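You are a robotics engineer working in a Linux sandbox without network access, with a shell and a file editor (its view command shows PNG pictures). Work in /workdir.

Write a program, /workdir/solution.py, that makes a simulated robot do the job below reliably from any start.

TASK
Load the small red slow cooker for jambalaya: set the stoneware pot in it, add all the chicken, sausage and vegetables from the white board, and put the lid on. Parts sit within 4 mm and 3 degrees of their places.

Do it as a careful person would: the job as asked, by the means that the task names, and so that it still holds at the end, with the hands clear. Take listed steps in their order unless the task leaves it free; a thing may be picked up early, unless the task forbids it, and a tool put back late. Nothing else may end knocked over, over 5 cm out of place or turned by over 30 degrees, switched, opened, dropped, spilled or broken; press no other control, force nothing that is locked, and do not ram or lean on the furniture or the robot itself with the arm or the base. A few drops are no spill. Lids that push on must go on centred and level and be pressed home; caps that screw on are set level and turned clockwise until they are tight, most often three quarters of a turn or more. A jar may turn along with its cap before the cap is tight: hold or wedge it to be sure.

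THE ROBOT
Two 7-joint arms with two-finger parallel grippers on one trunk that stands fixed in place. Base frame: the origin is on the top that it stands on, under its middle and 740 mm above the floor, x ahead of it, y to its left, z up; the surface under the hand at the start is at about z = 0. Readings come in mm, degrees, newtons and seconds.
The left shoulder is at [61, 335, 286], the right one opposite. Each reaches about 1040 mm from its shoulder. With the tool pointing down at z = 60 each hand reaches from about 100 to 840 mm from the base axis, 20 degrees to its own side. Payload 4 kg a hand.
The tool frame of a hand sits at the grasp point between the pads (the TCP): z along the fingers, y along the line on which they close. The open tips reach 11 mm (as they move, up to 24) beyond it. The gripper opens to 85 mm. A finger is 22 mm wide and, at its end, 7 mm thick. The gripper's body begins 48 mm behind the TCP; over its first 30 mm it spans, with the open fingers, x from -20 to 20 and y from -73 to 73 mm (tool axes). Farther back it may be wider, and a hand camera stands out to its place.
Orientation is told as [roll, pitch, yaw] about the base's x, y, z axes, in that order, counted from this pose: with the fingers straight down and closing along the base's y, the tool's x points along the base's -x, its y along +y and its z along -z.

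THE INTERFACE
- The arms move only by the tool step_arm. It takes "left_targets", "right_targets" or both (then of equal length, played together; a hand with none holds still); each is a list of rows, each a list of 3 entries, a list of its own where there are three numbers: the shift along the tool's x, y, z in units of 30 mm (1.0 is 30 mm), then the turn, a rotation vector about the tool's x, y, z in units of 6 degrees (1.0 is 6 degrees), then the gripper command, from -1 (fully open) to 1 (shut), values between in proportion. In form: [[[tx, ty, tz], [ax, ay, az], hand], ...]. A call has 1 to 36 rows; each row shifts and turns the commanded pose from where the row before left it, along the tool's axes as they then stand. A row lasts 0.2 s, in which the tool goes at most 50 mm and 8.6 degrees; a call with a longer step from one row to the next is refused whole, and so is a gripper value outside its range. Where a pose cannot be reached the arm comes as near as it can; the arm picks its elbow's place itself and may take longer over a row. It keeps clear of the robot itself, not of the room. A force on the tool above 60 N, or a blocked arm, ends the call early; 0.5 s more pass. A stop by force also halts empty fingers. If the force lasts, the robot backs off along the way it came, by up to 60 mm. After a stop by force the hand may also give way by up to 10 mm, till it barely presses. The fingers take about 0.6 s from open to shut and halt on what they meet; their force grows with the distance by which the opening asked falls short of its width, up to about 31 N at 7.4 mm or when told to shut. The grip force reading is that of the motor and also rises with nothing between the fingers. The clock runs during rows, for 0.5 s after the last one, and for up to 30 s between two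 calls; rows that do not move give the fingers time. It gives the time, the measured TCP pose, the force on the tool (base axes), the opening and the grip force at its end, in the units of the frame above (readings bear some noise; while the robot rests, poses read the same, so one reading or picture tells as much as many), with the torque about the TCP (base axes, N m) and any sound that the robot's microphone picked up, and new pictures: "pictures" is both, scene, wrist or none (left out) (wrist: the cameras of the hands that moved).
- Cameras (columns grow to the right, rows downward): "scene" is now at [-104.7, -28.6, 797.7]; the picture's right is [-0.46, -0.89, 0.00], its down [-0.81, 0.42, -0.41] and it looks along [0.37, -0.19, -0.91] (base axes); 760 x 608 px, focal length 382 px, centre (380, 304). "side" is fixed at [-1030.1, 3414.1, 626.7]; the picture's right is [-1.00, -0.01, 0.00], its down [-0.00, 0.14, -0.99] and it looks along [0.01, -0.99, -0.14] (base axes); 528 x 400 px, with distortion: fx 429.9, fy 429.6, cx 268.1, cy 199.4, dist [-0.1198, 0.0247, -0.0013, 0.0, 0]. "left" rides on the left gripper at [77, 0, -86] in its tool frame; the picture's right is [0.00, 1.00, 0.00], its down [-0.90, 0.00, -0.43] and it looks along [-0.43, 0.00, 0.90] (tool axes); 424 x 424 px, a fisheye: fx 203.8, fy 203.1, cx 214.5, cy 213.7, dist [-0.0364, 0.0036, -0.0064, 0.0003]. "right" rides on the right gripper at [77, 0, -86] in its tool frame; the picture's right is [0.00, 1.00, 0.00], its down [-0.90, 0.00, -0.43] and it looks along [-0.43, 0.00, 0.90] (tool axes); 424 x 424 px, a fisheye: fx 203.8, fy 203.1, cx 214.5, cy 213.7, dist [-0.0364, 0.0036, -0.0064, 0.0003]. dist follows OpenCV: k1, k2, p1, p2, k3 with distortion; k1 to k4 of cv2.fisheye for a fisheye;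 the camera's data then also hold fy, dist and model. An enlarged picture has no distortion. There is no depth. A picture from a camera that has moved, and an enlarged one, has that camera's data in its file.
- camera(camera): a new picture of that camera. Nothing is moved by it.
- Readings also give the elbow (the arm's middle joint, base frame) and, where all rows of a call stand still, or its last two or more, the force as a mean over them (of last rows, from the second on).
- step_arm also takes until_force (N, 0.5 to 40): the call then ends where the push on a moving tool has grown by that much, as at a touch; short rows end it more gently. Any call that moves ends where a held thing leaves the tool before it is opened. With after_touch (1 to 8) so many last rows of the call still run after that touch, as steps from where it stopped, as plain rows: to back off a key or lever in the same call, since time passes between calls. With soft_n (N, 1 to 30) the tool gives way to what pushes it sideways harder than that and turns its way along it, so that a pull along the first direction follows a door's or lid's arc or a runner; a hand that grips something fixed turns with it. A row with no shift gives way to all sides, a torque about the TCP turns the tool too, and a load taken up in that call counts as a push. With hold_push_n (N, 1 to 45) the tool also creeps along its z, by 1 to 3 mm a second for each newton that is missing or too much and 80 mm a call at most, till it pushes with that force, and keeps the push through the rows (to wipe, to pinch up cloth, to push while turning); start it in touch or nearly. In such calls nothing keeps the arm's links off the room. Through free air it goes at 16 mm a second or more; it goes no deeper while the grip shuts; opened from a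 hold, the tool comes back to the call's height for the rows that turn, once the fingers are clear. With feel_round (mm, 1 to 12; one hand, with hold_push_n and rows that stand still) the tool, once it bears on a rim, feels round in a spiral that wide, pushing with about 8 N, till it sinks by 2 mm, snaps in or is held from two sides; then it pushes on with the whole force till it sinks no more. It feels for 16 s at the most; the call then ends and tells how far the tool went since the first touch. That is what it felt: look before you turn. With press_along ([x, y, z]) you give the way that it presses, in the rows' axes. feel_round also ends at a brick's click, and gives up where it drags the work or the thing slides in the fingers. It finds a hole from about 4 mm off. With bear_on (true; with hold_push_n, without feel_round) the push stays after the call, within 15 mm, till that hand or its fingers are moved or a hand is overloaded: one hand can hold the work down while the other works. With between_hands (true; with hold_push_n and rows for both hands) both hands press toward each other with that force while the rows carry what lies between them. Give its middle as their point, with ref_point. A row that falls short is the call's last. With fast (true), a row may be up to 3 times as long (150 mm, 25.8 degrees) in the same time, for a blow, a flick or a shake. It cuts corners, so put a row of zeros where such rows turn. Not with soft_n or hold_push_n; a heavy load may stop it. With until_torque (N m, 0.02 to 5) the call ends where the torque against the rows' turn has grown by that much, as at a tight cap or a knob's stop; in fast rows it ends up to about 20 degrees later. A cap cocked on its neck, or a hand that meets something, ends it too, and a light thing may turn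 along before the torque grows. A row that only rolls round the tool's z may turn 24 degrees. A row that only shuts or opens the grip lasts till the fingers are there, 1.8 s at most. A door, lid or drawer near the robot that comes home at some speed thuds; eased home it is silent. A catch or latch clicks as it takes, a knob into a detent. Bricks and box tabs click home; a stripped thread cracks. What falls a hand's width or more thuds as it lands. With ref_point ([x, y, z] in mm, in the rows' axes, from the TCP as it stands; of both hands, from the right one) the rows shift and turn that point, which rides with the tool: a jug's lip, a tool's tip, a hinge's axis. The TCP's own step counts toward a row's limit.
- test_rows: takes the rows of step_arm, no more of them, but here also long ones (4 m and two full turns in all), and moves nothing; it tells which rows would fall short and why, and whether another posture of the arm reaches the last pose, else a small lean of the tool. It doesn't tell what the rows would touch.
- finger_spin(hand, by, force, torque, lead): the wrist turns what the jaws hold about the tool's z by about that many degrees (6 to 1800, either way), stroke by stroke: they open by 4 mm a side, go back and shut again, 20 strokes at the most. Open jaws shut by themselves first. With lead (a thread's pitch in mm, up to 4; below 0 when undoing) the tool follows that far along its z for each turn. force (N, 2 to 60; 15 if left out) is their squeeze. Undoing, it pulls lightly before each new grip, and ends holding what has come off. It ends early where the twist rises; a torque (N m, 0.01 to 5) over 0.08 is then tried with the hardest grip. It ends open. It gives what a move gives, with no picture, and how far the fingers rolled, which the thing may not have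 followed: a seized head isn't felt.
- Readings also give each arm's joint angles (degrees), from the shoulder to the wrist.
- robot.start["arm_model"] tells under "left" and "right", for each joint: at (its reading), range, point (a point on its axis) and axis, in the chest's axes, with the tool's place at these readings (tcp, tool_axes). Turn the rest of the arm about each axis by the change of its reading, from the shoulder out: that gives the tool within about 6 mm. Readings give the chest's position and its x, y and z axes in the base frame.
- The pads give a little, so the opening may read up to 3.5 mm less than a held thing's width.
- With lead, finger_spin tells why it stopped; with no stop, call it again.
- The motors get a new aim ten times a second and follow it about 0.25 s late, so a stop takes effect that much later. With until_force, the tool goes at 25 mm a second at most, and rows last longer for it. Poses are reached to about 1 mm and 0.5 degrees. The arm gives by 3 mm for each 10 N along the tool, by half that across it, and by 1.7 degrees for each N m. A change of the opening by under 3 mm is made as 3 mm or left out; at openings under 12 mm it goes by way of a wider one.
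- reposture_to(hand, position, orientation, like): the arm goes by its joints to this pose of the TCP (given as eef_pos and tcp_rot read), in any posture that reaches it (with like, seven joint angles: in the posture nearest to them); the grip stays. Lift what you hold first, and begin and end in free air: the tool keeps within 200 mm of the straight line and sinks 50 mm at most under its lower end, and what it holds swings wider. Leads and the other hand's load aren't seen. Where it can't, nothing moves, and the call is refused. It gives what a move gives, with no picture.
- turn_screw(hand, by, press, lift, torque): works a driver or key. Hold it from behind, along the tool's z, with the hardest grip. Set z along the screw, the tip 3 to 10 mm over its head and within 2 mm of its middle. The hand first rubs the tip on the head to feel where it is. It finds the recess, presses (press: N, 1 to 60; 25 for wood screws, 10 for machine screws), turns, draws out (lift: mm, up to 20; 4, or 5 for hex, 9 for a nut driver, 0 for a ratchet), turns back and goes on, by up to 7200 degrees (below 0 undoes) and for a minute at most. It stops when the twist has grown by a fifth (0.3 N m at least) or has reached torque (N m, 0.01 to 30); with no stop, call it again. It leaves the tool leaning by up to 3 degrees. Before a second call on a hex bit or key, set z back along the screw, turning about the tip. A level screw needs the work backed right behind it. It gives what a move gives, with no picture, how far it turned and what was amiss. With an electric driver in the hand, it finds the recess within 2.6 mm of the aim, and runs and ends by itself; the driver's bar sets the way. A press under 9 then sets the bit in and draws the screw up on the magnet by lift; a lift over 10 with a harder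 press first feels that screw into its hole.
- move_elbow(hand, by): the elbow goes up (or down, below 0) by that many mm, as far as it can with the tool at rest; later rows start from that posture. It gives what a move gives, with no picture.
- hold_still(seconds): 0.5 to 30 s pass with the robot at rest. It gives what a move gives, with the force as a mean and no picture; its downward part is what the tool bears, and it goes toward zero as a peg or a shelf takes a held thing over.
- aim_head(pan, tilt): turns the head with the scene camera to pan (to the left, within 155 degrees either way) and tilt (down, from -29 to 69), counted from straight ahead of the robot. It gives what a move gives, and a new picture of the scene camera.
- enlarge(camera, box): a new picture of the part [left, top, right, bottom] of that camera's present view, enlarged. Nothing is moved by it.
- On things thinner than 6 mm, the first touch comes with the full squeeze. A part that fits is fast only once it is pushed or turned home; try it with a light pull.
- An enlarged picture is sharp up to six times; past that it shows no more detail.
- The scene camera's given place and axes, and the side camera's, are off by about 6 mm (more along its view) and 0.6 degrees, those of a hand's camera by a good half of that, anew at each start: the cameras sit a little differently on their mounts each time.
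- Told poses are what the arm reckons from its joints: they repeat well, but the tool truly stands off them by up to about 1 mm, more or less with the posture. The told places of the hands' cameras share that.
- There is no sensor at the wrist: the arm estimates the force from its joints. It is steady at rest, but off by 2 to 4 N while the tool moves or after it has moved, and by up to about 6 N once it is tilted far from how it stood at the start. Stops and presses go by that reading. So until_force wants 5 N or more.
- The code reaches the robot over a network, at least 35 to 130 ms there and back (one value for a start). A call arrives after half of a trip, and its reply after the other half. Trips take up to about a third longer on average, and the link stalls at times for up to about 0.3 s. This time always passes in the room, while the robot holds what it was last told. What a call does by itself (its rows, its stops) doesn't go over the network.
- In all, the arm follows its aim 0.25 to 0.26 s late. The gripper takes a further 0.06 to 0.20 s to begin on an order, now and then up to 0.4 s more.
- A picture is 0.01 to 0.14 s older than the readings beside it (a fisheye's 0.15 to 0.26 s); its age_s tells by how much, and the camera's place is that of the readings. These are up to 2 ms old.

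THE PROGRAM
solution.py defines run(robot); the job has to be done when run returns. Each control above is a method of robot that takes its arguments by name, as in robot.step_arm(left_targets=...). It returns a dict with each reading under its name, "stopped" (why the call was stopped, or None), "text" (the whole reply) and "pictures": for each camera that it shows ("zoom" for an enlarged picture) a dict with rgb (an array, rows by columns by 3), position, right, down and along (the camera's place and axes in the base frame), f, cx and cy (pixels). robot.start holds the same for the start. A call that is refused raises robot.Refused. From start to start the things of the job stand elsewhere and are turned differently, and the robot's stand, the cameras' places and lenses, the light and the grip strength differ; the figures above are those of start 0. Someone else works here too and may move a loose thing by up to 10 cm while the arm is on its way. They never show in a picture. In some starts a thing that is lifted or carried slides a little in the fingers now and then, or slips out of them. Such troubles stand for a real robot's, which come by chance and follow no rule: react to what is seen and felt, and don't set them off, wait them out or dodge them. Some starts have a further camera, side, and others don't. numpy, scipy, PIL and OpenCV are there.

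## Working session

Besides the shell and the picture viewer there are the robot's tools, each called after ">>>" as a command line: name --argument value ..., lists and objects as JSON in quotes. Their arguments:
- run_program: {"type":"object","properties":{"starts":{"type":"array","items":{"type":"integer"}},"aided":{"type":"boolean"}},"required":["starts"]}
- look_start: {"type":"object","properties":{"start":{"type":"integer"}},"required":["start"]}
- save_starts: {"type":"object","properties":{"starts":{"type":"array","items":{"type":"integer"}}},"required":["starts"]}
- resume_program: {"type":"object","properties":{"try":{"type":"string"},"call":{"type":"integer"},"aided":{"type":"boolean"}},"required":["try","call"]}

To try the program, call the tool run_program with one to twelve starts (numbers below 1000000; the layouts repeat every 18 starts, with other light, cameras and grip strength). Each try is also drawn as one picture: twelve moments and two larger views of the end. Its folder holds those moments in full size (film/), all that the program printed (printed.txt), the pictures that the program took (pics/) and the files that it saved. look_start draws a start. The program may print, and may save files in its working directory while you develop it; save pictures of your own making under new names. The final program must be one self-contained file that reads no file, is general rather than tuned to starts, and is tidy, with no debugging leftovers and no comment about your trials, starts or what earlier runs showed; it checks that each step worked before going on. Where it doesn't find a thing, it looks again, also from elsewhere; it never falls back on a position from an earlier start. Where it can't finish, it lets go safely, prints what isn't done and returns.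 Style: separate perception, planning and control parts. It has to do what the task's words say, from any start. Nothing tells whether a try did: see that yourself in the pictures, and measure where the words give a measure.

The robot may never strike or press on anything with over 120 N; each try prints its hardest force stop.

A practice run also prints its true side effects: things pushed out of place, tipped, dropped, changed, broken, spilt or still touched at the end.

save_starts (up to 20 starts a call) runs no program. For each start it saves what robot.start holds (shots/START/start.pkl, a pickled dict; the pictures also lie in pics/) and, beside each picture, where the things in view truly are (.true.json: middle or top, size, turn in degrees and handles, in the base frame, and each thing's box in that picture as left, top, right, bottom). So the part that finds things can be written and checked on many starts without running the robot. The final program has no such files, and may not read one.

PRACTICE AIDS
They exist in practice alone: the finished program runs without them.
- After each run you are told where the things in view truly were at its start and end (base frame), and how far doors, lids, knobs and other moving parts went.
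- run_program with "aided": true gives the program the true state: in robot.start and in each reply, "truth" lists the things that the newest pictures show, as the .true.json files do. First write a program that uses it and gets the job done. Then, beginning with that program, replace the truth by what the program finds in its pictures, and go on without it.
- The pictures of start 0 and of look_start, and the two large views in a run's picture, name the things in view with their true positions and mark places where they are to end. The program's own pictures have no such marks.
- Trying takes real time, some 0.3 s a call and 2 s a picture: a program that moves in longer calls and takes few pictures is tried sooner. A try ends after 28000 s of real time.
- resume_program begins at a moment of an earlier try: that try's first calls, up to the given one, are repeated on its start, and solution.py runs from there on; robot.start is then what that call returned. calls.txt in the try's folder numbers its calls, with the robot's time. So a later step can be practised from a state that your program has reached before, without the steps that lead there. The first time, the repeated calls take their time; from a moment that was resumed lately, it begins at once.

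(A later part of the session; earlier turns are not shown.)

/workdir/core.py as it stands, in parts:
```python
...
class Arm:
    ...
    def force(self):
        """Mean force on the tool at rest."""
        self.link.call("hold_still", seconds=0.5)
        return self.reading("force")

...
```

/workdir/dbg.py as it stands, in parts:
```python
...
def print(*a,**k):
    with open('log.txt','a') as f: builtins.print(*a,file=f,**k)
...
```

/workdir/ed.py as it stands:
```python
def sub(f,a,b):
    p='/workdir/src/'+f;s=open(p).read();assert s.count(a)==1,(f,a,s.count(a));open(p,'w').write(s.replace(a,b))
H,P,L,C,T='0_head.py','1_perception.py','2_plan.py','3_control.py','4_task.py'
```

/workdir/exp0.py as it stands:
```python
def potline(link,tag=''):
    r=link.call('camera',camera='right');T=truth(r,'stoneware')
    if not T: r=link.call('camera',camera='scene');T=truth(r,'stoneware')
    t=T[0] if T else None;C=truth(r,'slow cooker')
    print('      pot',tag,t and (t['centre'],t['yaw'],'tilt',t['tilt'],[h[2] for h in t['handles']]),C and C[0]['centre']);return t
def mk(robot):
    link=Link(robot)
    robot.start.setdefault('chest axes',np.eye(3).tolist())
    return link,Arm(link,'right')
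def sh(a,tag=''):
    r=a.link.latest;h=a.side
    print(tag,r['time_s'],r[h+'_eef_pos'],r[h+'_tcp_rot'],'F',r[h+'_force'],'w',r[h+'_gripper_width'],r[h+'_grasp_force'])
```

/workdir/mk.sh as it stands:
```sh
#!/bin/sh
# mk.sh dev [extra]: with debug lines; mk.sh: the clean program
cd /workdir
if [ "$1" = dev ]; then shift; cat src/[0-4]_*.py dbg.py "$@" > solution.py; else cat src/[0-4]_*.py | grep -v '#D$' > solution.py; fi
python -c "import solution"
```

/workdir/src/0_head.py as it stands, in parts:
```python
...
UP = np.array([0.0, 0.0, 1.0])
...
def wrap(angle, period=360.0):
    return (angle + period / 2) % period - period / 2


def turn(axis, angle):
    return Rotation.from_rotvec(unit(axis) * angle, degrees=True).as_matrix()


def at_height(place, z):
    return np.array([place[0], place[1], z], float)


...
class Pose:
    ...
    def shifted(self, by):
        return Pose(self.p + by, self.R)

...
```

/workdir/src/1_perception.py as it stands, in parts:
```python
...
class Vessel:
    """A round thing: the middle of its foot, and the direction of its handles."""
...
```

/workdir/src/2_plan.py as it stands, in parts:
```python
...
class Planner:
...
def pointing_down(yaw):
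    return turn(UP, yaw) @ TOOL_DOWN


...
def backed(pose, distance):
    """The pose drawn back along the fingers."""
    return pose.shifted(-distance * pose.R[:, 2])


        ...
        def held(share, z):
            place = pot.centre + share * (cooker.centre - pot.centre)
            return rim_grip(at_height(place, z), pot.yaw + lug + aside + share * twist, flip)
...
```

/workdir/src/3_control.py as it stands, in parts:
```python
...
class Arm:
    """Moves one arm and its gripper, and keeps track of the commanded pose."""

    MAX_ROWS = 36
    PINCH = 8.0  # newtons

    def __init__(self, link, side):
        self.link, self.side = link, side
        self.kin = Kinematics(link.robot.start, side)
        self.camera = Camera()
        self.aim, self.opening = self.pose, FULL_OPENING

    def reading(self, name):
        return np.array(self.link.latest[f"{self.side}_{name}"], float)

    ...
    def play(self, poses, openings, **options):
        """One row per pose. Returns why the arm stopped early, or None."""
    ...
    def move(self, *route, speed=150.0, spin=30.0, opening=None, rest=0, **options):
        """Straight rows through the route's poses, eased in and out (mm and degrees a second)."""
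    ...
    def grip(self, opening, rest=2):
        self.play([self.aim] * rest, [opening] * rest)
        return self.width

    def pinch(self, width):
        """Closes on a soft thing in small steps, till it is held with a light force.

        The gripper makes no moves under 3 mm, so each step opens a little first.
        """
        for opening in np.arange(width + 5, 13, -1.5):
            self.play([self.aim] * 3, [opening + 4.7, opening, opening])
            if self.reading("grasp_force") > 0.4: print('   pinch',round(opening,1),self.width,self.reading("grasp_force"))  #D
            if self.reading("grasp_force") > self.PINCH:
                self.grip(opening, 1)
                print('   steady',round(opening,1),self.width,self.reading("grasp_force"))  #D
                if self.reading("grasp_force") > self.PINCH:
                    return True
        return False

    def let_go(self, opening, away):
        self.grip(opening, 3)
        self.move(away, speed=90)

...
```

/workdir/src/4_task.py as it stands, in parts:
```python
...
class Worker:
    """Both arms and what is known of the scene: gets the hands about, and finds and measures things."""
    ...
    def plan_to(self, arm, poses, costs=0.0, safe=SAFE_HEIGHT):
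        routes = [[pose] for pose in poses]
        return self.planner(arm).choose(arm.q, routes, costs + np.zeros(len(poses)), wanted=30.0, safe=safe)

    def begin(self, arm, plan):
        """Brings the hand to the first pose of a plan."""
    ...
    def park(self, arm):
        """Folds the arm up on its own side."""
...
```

```bash
cd /workdir && python - <<'E'
from ed import *
s=open('src/'+C).read();a=s.index('    def pinch(');b=s.index('    def let_go(')
s=s[:a]+'''    def pinch(self, width):
        """Takes a soft thing of about this width with a light force. Tells whether it is held.

        The gripper makes no moves under 3 mm, so each step opens first. Asked for a little less than what it
        holds, it may hunt at full force: so the touch is felt for in tiny steps and then passed in one.
        """
        opening = width + 4
        while opening > 14:
            self.play([self.aim] * 2, [opening + 7.5, opening])
            if self.reading("grasp_force") > 0.4: print('   pinch',round(opening,1),self.width,self.reading("grasp_force"))  #D
            if self.reading("grasp_force") > 3 and self.width - opening > 2:
                return True
            opening = min(opening - 0.7, self.width - self.SQUEEZE if self.holds else np.inf)
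        return False

'''+s[b:]
open('src/'+C,'w').write(s)
sub(C,'    PINCH = 8.0  # newtons\n','    SQUEEZE = 3.4  # how much less than its width is asked for a soft thing: about 8 N\n')
E
cat > exp.py <<'E'
def run(robot):
    w=Worker(robot);link=w.link;a=w.arms[1];w.park(w.arms[0]);rng=np.random.default_rng()
    w.scene.cooker=Vessel(np.array([343,-252,0.]),90)
    for name,p,z,yaw in (('tomato',(492,76),0,-117),('tomato',(453,135),0,8),('celery',(464,189),0,45),('celery',(263,81),8,-60)):
        p=np.array([*p,0.]);y=wrap(yaw+rng.choice([0,90]),180)
        top=Pose(at_height(p,200),pointing_down(y))
        w.begin(a,w.plan_to(a,[top,Pose(top.p,pointing_down(y+180))]));g=Pose(at_height(top.p,26.4+z),a.aim.R)
        a.move(backed(g,40),g,speed=80,opening=50)
        for n in range(8):
            a.move(Pose(g.p,turn(UP,rng.uniform(-10,10))@g.R))
            print(name);ok=a.pinch(rng.uniform(27,30));a.move(a.aim.shifted(8*UP),a.aim,speed=40,rest=2);print('  ->',ok,a.width,a.reading('grasp_force'));a.grip(50)
        a.let_go(50,backed(g,170))
E
./mk.sh dev exp0.py exp.py
```

```text
(no output)
```

>>> run_program --starts '[14,50]' --aided true

```text
start 14: the program ran to its end; ended at 691 s after 484 calls; force stops 0; side effects: jam tomato broken; jam tomato broken; jam celery broken; picture: runs/032_start14/film.png
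truly, at the start (base frame, mm): small red slow cooker middle [351.0, -252.0, 59.0], turned -90.0 degrees; black stoneware pot middle [372.0, -535.0, 48.0], turned -10.0 degrees; chicken piece middle [272.0, 180.0, 18.0], turned 81.0 degrees; chicken piece middle [394.0, 28.0, 20.0], turned -76.0 degrees; tomato chunk middle [492.0, 76.0, 10.0], turned -117.0 degrees; tomato chunk middle [453.0, 135.0, 10.0], turned 8.0 degrees; celery piece middle [464.0, 189.0, 9.0], turned 45.0 degrees; celery piece middle [263.0, 81.0, 17.0], turned -60.0 degrees; bell pepper piece middle [106.0, 45.0, 9.0], turned -7.0 degrees; onion wedge middle [141.0, 198.0, 10.0], turned -101.0 degrees; sausage piece middle [216.0, 145.0, 20.0], turned 168.0 degrees; sausage piece middle [329.0, -23.0, 20.0], turned 23.0 degrees; sausage piece middle [175.0, -206.0, 12.0], turned 47.0 degrees; small glass lid middle [576.0, -102.0, 26.0], turned -99.0 degrees; small cooker dial middle [222.0, -251.0, 49.0], turned to 0.0 degrees (shut 0.0, open 180.0); shrimp platter leaflet middle [642.0, 235.0, 133.0], turned -90.0 degrees
truly, at the end (base frame, mm): small red slow cooker middle [351.0, -252.0, 59.0], turned -90.0 degrees; black stoneware pot middle [372.0, -535.0, 48.0], turned -10.0 degrees; chicken piece middle [272.0, 181.0, 18.0], turned 82.0 degrees; chicken piece middle [394.0, 28.0, 20.0], turned -76.0 degrees; tomato chunk middle [495.0, 77.0, 10.0], turned -116.0 degrees; tomato chunk middle [454.0, 134.0, 10.0], turned 13.0 degrees; celery piece middle [463.0, 190.0, 9.0], turned 49.0 degrees; celery piece middle [264.0, 82.0, 17.0], turned -65.0 degrees; bell pepper piece middle [106.0, 45.0, 9.0], turned -7.0 degrees; onion wedge middle [141.0, 198.0, 10.0], turned -101.0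 degrees; sausage piece middle [216.0, 145.0, 20.0], turned 168.0 degrees; sausage piece middle [329.0, -23.0, 20.0], turned 23.0 degrees; sausage piece middle [175.0, -206.0, 12.0], turned 47.0 degrees; small glass lid middle [576.0, -102.0, 26.0], turned -99.0 degrees; white cutting board middle [306.0, 48.0, 4.0], turned -90.0 degrees; cooked shrimp middle [269.0, 259.0, 16.0], turned 5.0 degrees
truly, parts that move: small cooker dial turns from 0 (shut) to 180 (open) degrees: 0 at the start, 0 to 0 on the way, 0 at the end

start 50: the program ran to its end; ended at 535 s after 381 calls; force stops 0; side effects: none; picture: runs/032_start50/film.png
truly, at the start (base frame, mm): small red slow cooker middle [351.0, -252.0, 59.0], turned -90.0 degrees; black stoneware pot middle [372.0, -535.0, 48.0], turned -10.0 degrees; chicken piece middle [272.0, 181.0, 18.0], turned 81.0 degrees; chicken piece middle [394.0, 28.0, 20.0], turned -76.0 degrees; tomato chunk middle [492.0, 76.0, 10.0], turned -117.0 degrees; tomato chunk middle [453.0, 135.0, 10.0], turned 8.0 degrees; celery piece middle [464.0, 189.0, 9.0], turned 45.0 degrees; celery piece middle [263.0, 81.0, 17.0], turned -60.0 degrees; bell pepper piece middle [106.0, 45.0, 9.0], turned -7.0 degrees; onion wedge middle [141.0, 199.0, 10.0], turned -101.0 degrees; sausage piece middle [216.0, 145.0, 20.0], turned 168.0 degrees; sausage piece middle [329.0, -23.0, 20.0], turned 23.0 degrees; sausage piece middle [175.0, -206.0, 12.0], turned 47.0 degrees; small glass lid middle [576.0, -101.0, 26.0], turned -99.0 degrees; shrimp platter leaflet middle [642.0, 235.0, 133.0], turned -90.0 degrees; cooked shrimp middle [449.0, 259.0, 16.0], turned -5.0 degrees
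truly, at the end (base frame, mm): small red slow cooker middle [351.0, -252.0, 59.0], turned -90.0 degrees; black stoneware pot middle [372.0, -535.0, 48.0], turned -10.0 degrees; chicken piece middle [272.0, 181.0, 18.0], turned 82.0 degrees; chicken piece middle [394.0, 28.0, 20.0], turned -76.0 degrees; tomato chunk middle [491.0, 76.0, 10.0], turned -113.0 degrees; tomato chunk middle [452.0, 136.0, 10.0], turned 5.0 degrees; celery piece middle [486.0, 178.0, 9.0], turned 30.0 degrees; celery piece middle [259.0, 85.0, 17.0], turned -57.0 degrees; bell pepper piece middle [106.0, 45.0, 9.0], turned -7.0 degrees; onion wedge middle [141.0, 199.0, 10.0], turned -101.0 degrees; sausage piece middle [216.0, 145.0, 20.0], turned 168.0 degrees; sausage piece middle [329.0, -23.0, 20.0], turned 23.0 degrees; sausage piece middle [175.0, -206.0, 12.0], turned 47.0 degrees; small glass lid middle [576.0, -101.0, 26.0], turned -99.0 degrees; white cutting board middle [306.0, 48.0, 4.0], turned -90.0 degrees; cooked shrimp middle [249.0, 257.0, 16.0], turned 0.0 degrees
truly, parts that move: small cooker dial turns from 0 (shut) to 180 (open) degrees: 0 at the start, 0 to 0 on the way, 0 at the end
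```

```bash
cd /workdir && for s in 14 50; do cat runs/032_start$s/log.txt | sed 's/.*held thing.*/ !/; s/   pinch / /; s/^\(tom\|cel\).*/@\1/' | awk '{if(NF==3) printf " %s/%s/%s",$1,$2,$3; else printf " %s",$0}' | tr '@' '\n' | sed 's/  */ /g; s/True //'; echo; done
```

```text
 
tom 29.0/29.6/1.6 26.2/28.1/9.5 24.7/27.2/13.2 -> 27.2 13.3 
tom 29.2/29.2/0.7 28.5/28.7/2.3 25.3/27.5/8.9 -> 27.5 8.6 
tom 30.6/30.8/1.3 ! 25.3/25.7/1.1 22.3/24.5/11.0 -> 24.5 10.7 
tom 25.4/25.7/0.8 22.3/24.5/9.4 -> 24.5 9.8 
tom 25.9/26.0/0.8 22.6/24.5/10.4 21.1/24.0/15.0 -> 24.0 14.1 
tom 27.4/27.5/1.0 24.1/26.0/9.2 22.6/25.7/14.1 -> 25.7 14.4 
tom 26.1/26.0/0.7 25.4/25.7/1.2 22.3/24.5/10.4 -> 24.5 9.8 
tom 26.8/27.2/1.2 23.8/24.8/6.9 21.4/24.0/13.9 -> 24.5 14.1 
tom 29.1/29.6/0.5 28.4/28.4/7.3 25.0/27.5/14.3 -> 27.5 14.1 
tom 31.1/31.6/1.6 28.2/29.9/8.9 26.5/29.6/13.9 -> 29.6 14.0 
tom 29.7/29.9/0.9 26.5/28.1/8.2 24.7/27.5/13.7 -> 27.5 13.9 
tom 29.1/29.6/1.6 26.2/28.1/9.2 24.7/27.5/14.5 -> 27.5 14.8 
tom 31.0/31.3/0.8 ! 25.8/26.0/1.2 22.6/24.8/11.6 -> 24.8 12.1 
tom 28.2/28.4/0.9 25.0/26.9/9.6 23.5/26.4/14.4 -> 26.4 14.1 
tom 29.2/29.6/0.5 28.5/28.4/6.1 25.0/28.1/11.2 -> 28.1 11.1 
tom 25.7/26.4/1.3 23.0/24.8/9.7 21.4/24.5/14.2 -> 24.5 14.5 
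cel 25.4/25.2/0.8 21.8/24.0/7.2 -> 24.0 7.4 
cel 31.0/31.3/0.5 26.8/26.9/0.6 26.1/26.0/0.5 24.7/24.8/0.7 24.0/24.8/2.5 21.4/24.0/11.3 -> 24.0 10.6 
cel 27.3/27.2/0.8 23.8/24.5/2.6 21.1/24.5/14.0 -> 24.0 14.2 
cel 24.6/25.2/0.9 21.8/24.5/10.5 -> 24.5 10.7 
cel 24.7/24.8/1.3 21.4/24.0/12.2 -> 24.0 12.3 
cel 24.8/24.8/0.7 24.1/24.5/1.9 21.1/24.0/12.9 -> 24.0 12.7 
cel 27.0/27.2/0.6 25.6/26.0/0.7 24.2/24.8/0.6 23.5/24.8/4.3 21.4/24.5/14.2 -> 24.5 14.2 
cel 27.7/28.1/0.5 26.3/26.0/0.5 24.2/25.2/2.2 21.8/24.0/7.6 -> 24.0 10.1 
cel ! 25.5/25.7/1.0 22.3/24.8/11.1 -> 24.8 11.2 
cel ! 24.1/24.0/0.6 23.4/24.5/0.7 22.7/23.6/12.3 20.2/22.8/12.1 -> 22.8 12.4 
cel 26.1/26.0/0.5 23.3/24.0/1.2 20.6/23.1/10.2 -> 23.1 10.2 
cel 23.1/23.6/1.4 20.2/22.8/11.6 -> 22.8 12.4 
cel 22.8/23.1/1.0 19.7/22.4/13.8 -> 22.4 14.2 
cel 23.5/24.0/1.4 20.6/22.8/11.2 -> 22.8 11.7 
cel 23.6/23.6/0.6 22.9/23.6/0.8 20.2/22.8/10.9 -> 22.8 11.2 
cel 23.1/24.0/1.2 20.6/23.1/10.5 -> 23.1 11.0
 
tom 29.5/29.7/1.4 26.3/28.4/5.8 -> 28.4 6.8 
tom 32.1/32.3/0.5 31.4/31.7/1.3 28.3/30.4/6.1 -> 30.4 5.4 
tom 31.4/31.7/1.1 28.3/30.0/7.6 26.6/29.7/11.2 -> 29.7 11.6 
tom 29.6/30.0/1.3 26.6/28.1/9.3 24.7/27.7/14.6 -> 27.1 13.5 
tom 29.3/29.0/1.2 25.6/27.7/8.3 -> 27.7 8.2 
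tom 29.1/29.7/1.0 26.3/28.1/5.8 24.7/27.7/11.4 -> 27.7 10.5 
tom 29.1/29.0/1.0 25.6/27.7/7.7 -> 27.7 8.1 
tom 28.8/29.0/0.6 28.1/28.7/2.3 25.3/27.7/10.5 -> 27.7 10.1 
tom 26.7/26.7/1.0 23.3/25.1/10.6 21.7/24.8/15.2 -> 24.8 15.1 
tom 26.1/26.4/1.7 23.0/25.1/11.1 -> 25.1 11.3 
tom 26.8/26.7/0.7 26.1/26.4/1.7 23.0/25.1/9.2 -> 25.1 9.9 
tom 26.3/26.4/1.7 23.0/25.1/9.9 -> 25.1 9.8 
tom 26.4/26.7/0.8 23.3/25.1/9.8 21.7/24.8/15.8 -> 24.8 16.1 
tom 25.9/26.4/1.9 23.0/25.1/9.5 -> 25.1 8.6 
tom 26.2/26.4/1.4 23.0/25.1/10.1 -> 25.1 9.9 
tom 28.9/29.0/1.0 25.6/27.7/8.5 -> 27.7 8.4 
cel 31.6/32.0/2.2 28.6/30.4/9.5 27.0/30.0/14.6 -> 30.0 14.6 
cel 32.1/32.0/1.5 28.6/30.4/8.4 27.0/30.0/14.8 -> 30.0 14.7 
cel 31.2/33.3/7.6 -> 32.7 6.4 
cel 32.1/32.3/1.6 28.9/30.7/9.7 27.3/30.4/14.3 -> 30.4 14.3 
cel 32.7/33.3/1.3 29.9/32.0/4.7 -> 32.0 5.3 
cel 32.4/32.7/1.6 29.3/31.7/7.5 -> 31.4 7.2 
cel 31.1/31.4/0.6 30.4/30.0/0.5 -> False 14.5 0.6 
cel 32.1/32.7/1.8 27.2/27.7/0.7 16.0/15.5/0.5 -> False 14.9 0.3 
cel 28.8/28.7/0.5 28.1/28.4/1.9 25.0/27.7/12.5 -> 27.7 12.1 
cel 27.9/28.7/0.9 25.3/28.1/7.0 -> 28.1 7.1 
cel 28.7/28.7/0.9 25.3/27.7/9.9 -> 27.7 9.7 
cel 29.1/29.0/0.6 28.4/28.7/1.4 25.3/28.1/7.8 -> 28.1 7.8 
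cel 28.3/28.7/1.8 25.3/28.1/8.5 -> 28.1 8.3 
cel 28.6/28.7/1.0 25.3/27.7/10.3 -> 27.7 10.3 
cel 28.3/28.7/2.0 25.3/27.7/10.6 -> 27.7 10.7 
cel 28.3/28.7/1.8 25.3/28.1/7.5 -> 28.1 7.9
```

```bash
cd /workdir && ls && wc -l src/* && cat mk.sh && cat src/0_head.py && cat src/3_control.py
```

```text
col.py
core.py
dbg.py
ed.py
exp.py
exp0.py
kin.py
lay.py
lg.sh
lp.py
mk.sh
mont.py
off.py
pic.py
pics
pl.py
runs
shots
solution.py
src
start0
summ.py
t1.py
t2.py
t3.py
t4.py
t5.py
tools.py
v
xlib.py
   93 src/0_head.py
  524 src/1_perception.py
  461 src/2_plan.py
  157 src/3_control.py
  504 src/4_task.py
 1739 total
#!/bin/sh
# mk.sh dev [extra]: with debug lines; mk.sh: the clean program
cd /workdir
if [ "$1" = dev ]; then shift; cat src/[0-4]_*.py dbg.py "$@" > solution.py; else cat src/[0-4]_*.py | grep -v '#D$' > solution.py; fi
python -c "import solution"
"""Loads the small slow cooker: pot in, food in (in the recipe's order), lid on.

Lengths are millimetres and angles degrees, in the robot's base frame.
The file has four parts: perception, planning, control, and the job itself.
"""
import contextlib
import itertools
from dataclasses import dataclass, field

import cv2
import numpy as np
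from scipy import ndimage, optimize
from scipy.spatial.transform import Rotation

# What the leaflet puts into the pot, in its order.
RECIPE = {"chicken": 2, "sausage": 3, "onion": 1, "pepper": 1, "celery": 2, "tomato": 2}

# Shapes of the things.
COOKER_R, COOKER_WELL_R, COOKER_TOP = 114.0, 96.0, 118.0
POT_R, POT_INNER_R, POT_BODY_R = 108.0, 84.5, 90.5
POT_TOP, POT_LEDGE, POT_FLANGE, POT_FLOOR = 96.0, 88.0, 82.0, 6.0
POT_LUG_R, POT_TAPER = 127.0, 0.095
POT_SEAT = COOKER_TOP - POT_FLANGE
LID_R, LID_DOME, LID_TOP, KNOB_R = 96.0, 28.0, 51.0, 14.0
BOARD_TOP, FOOD_MIDDLE, FOOD_R = 8.0, 15.0, 16.0
LEAFLET_WIDTH, LEAFLET_TOP, LEAFLET_DEPTH = 420.0, 265.0, 140.0

# The robot.
SIDES = ("left", "right")
TOOL_DOWN = np.diag([-1.0, 1.0, -1.0])
CAMERA_AT = np.array([77.0, 0.0, -86.0])
FULL_OPENING = 85.0
SAFE_HEIGHT = 195.0
UP = np.array([0.0, 0.0, 1.0])


class Failure(Exception):
    """A step could not be done."""


def unit(vector):
    vector = np.asarray(vector, float)
    return vector / np.linalg.norm(vector, axis=-1, keepdims=True)


def heading(angle):
    """Level unit vector(s) at an angle from the x axis."""
    a = np.radians(angle)
    return np.stack([np.cos(a), np.sin(a), np.zeros_like(a)], -1)


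def bearing(vector):
    return np.degrees(np.arctan2(vector[1], vector[0]))


def wrap(angle, period=360.0):
    return (angle + period / 2) % period - period / 2


def turn(axis, angle):
    return Rotation.from_rotvec(unit(axis) * angle, degrees=True).as_matrix()


def at_height(place, z):
    return np.array([place[0], place[1], z], float)


def level_distance(a, b):
    return float(np.hypot(a[0] - b[0], a[1] - b[1]))


@dataclass
class Pose:
    p: np.ndarray
    R: np.ndarray

    def shifted(self, by):
        return Pose(self.p + by, self.R)

    def turned(self, about, rotation):
        return Pose(about + rotation @ (self.p - about), rotation @ self.R)

    def gap(self, other):
        """Distance and angle to another pose."""
        angle = Rotation.from_matrix(other.R @ self.R.T).magnitude()
        return np.linalg.norm(other.p - self.p), np.degrees(angle)

    def toward(self, other, share):
        spin = Rotation.from_matrix(other.R @ self.R.T).as_rotvec()
        return Pose(self.p + share * (other.p - self.p),
                    Rotation.from_rotvec(share * spin).as_matrix() @ self.R)


# ---------------------------------------------------------------------------
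# Control
# ---------------------------------------------------------------------------

class Link:
    """Calls the robot and keeps its latest readings."""

    def __init__(self, robot):
        self.robot, self.latest = robot, robot.start

    def call(self, control, **arguments):
        reply = getattr(self.robot, control)(**arguments)
        if "left_eef_pos" in reply:
            self.latest = reply
        watch(self,control,reply)  #D
        return reply


class Arm:
    """Moves one arm and its gripper, and keeps track of the commanded pose."""

    MAX_ROWS = 36
    SQUEEZE = 3.4  # how much less than its width is asked for a soft thing: about 8 N

    def __init__(self, link, side):
        self.link, self.side = link, side
        self.kin = Kinematics(link.robot.start, side)
        self.camera = Camera()
        self.aim, self.opening = self.pose, FULL_OPENING

    def reading(self, name):
        return np.array(self.link.latest[f"{self.side}_{name}"], float)

    @property
    def pose(self):
        R = Rotation.from_euler("xyz", self.reading("tcp_rot"), degrees=True).as_matrix()
        return Pose(self.reading("eef_pos"), R @ TOOL_DOWN)

    @property
    def q(self):
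        return self.reading("joint angles")

    @property
    def width(self):
        return float(self.reading("gripper_width"))

    @property
    def holds(self):
        """Whether the fingers bear on something."""
        return self.width > 8 and self.reading("grasp_force") > 0.7

    def row(self, start, end, opening):
        spin = Rotation.from_matrix(start.R.T @ end.R).as_rotvec(degrees=True)
        return [(start.R.T @ (end.p - start.p) / 30).tolist(), (spin / 6).tolist(),
                float(np.clip(1 - 2 * opening / FULL_OPENING, -1, 1))]

    def play(self, poses, openings, **options):
        """One row per pose. Returns why the arm stopped early, or None."""
        for first in range(0, len(poses), self.MAX_ROWS):
            part = slice(first, first + self.MAX_ROWS)
            rows = [self.row(*step) for step in zip([self.aim] + poses[part], poses[part], openings[part])]
            reply = self.link.call("step_arm", **{f"{self.side}_targets": rows}, **options)
            self.opening = openings[part][-1]
            trouble = reply["stopped"] or ("out of reach" if "out of reach" in reply["text"] else None)
            self.aim = self.pose if trouble else poses[part][-1]
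            if trouble:
                return trouble
        return None

    def move(self, *route, speed=150.0, spin=30.0, opening=None, rest=0, **options):
        """Straight rows through the route's poses, eased in and out (mm and degrees a second)."""
        poses, last = [], self.aim
        for goal in route:
            distance, angle = last.gap(goal)
            if distance < 0.2 and angle < 0.1 and opening is None:
                continue
            count = int(np.ceil(5 * max(distance / speed, angle / spin, 0.01)))
            steps = np.ones(count) if count < 2 else np.r_[0.5, np.ones(count - 1), 0.5]
            poses += [last.toward(goal, share) for share in np.cumsum(steps) / steps.sum()]
            last = goal
        poses += [last] * rest
        return self.play(poses, [self.opening if opening is None else opening] * len(poses), **options)

    def feel(self, goal, slack=1.0, speed=20.0, force=7.0):
        """Goes to the goal but stops at a touch. A stop short of the slack counts if it recurs. Gives the way left."""
        left = np.inf
        for _ in range(4):
            stopped = self.move(goal, speed=speed, until_force=force)
            before, left = left, self.aim.gap(goal)[0]
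            print('  feel',round(left,1),stopped and stopped[:70],self.reading('force'))  #D
            if not stopped or left < slack or before - left < 3:
                break
        return left

    def grip(self, opening, rest=2):
        self.play([self.aim] * rest, [opening] * rest)
        return self.width

    def pinch(self, width):
        """Takes a soft thing of about this width with a light force. Tells whether it is held.

        The gripper makes no moves under 3 mm, so each step opens first. Asked for a little less than what it
        holds, it may hunt at full force: so the touch is felt for in tiny steps and then passed in one.
        """
        opening = width + 4
        while opening > 14:
            self.play([self.aim] * 2, [opening + 7.5, opening])
            if self.reading("grasp_force") > 0.4: print('   pinch',round(opening,1),self.width,self.reading("grasp_force"))  #D
            if self.reading("grasp_force") > 3 and self.width - opening > 2:
                return True
            opening = min(opening - 0.7, self.width - self.SQUEEZE if self.holds else np.inf)
        return False

    def let_go(self, opening, away):
        self.grip(opening, 3)
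        self.move(away, speed=90)

    def look(self):
        """A picture of the hand camera, taken at rest."""
        self.link.call("hold_still", seconds=0.5)
        return View(self.link.call("camera", camera=self.side)["pictures"][self.side], self.camera)

    def sync(self):
        """Takes the measured pose for the commanded one; for a hand that bears no load."""
        pose = self.pose
        self.aim = Pose(pose.p, self.aim.R if self.aim.gap(pose)[1] < 1 else pose.R)

    def approach(self, plan, speed=200.0, spin=38.0):
        """Brings the hand to the first pose of a plan. Returns why the arm stopped early, or None."""
        raised, above = plan.lead
        route = [self.aim.shifted(raised.p - self.kin.pose(self.q).p), above, plan.route[0]]
        if plan.path:
            trouble = self.move(route[0], speed=speed) or self.travel(plan.path)
            if trouble:
                return trouble
            route = route[1:]
        return self.move(*route, speed=speed, spin=spin)

    def travel(self, path):
        """Goes by the joints through the postures. Returns why the arm stopped early, or None."""
        for goal in path:
            start = self.q
            legs = int(np.ceil(np.abs(goal - start).max() / 45 + 1e-6))
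            for q in np.linspace(start, goal, legs + 1)[1:]:
                pose = self.kin.pose(q)
                angles = Rotation.from_matrix(pose.R @ TOOL_DOWN).as_euler("xyz", degrees=True)
                try:
                    reply = self.link.call("reposture_to", hand=self.side, position=pose.p.tolist(),
                                           orientation=angles.tolist(), like=q.tolist())
                except self.link.robot.Refused as refusal:
                    return str(refusal)
                self.aim = self.pose if reply["stopped"] else pose
                if reply["stopped"]:
                    return reply["stopped"]
        return None
```

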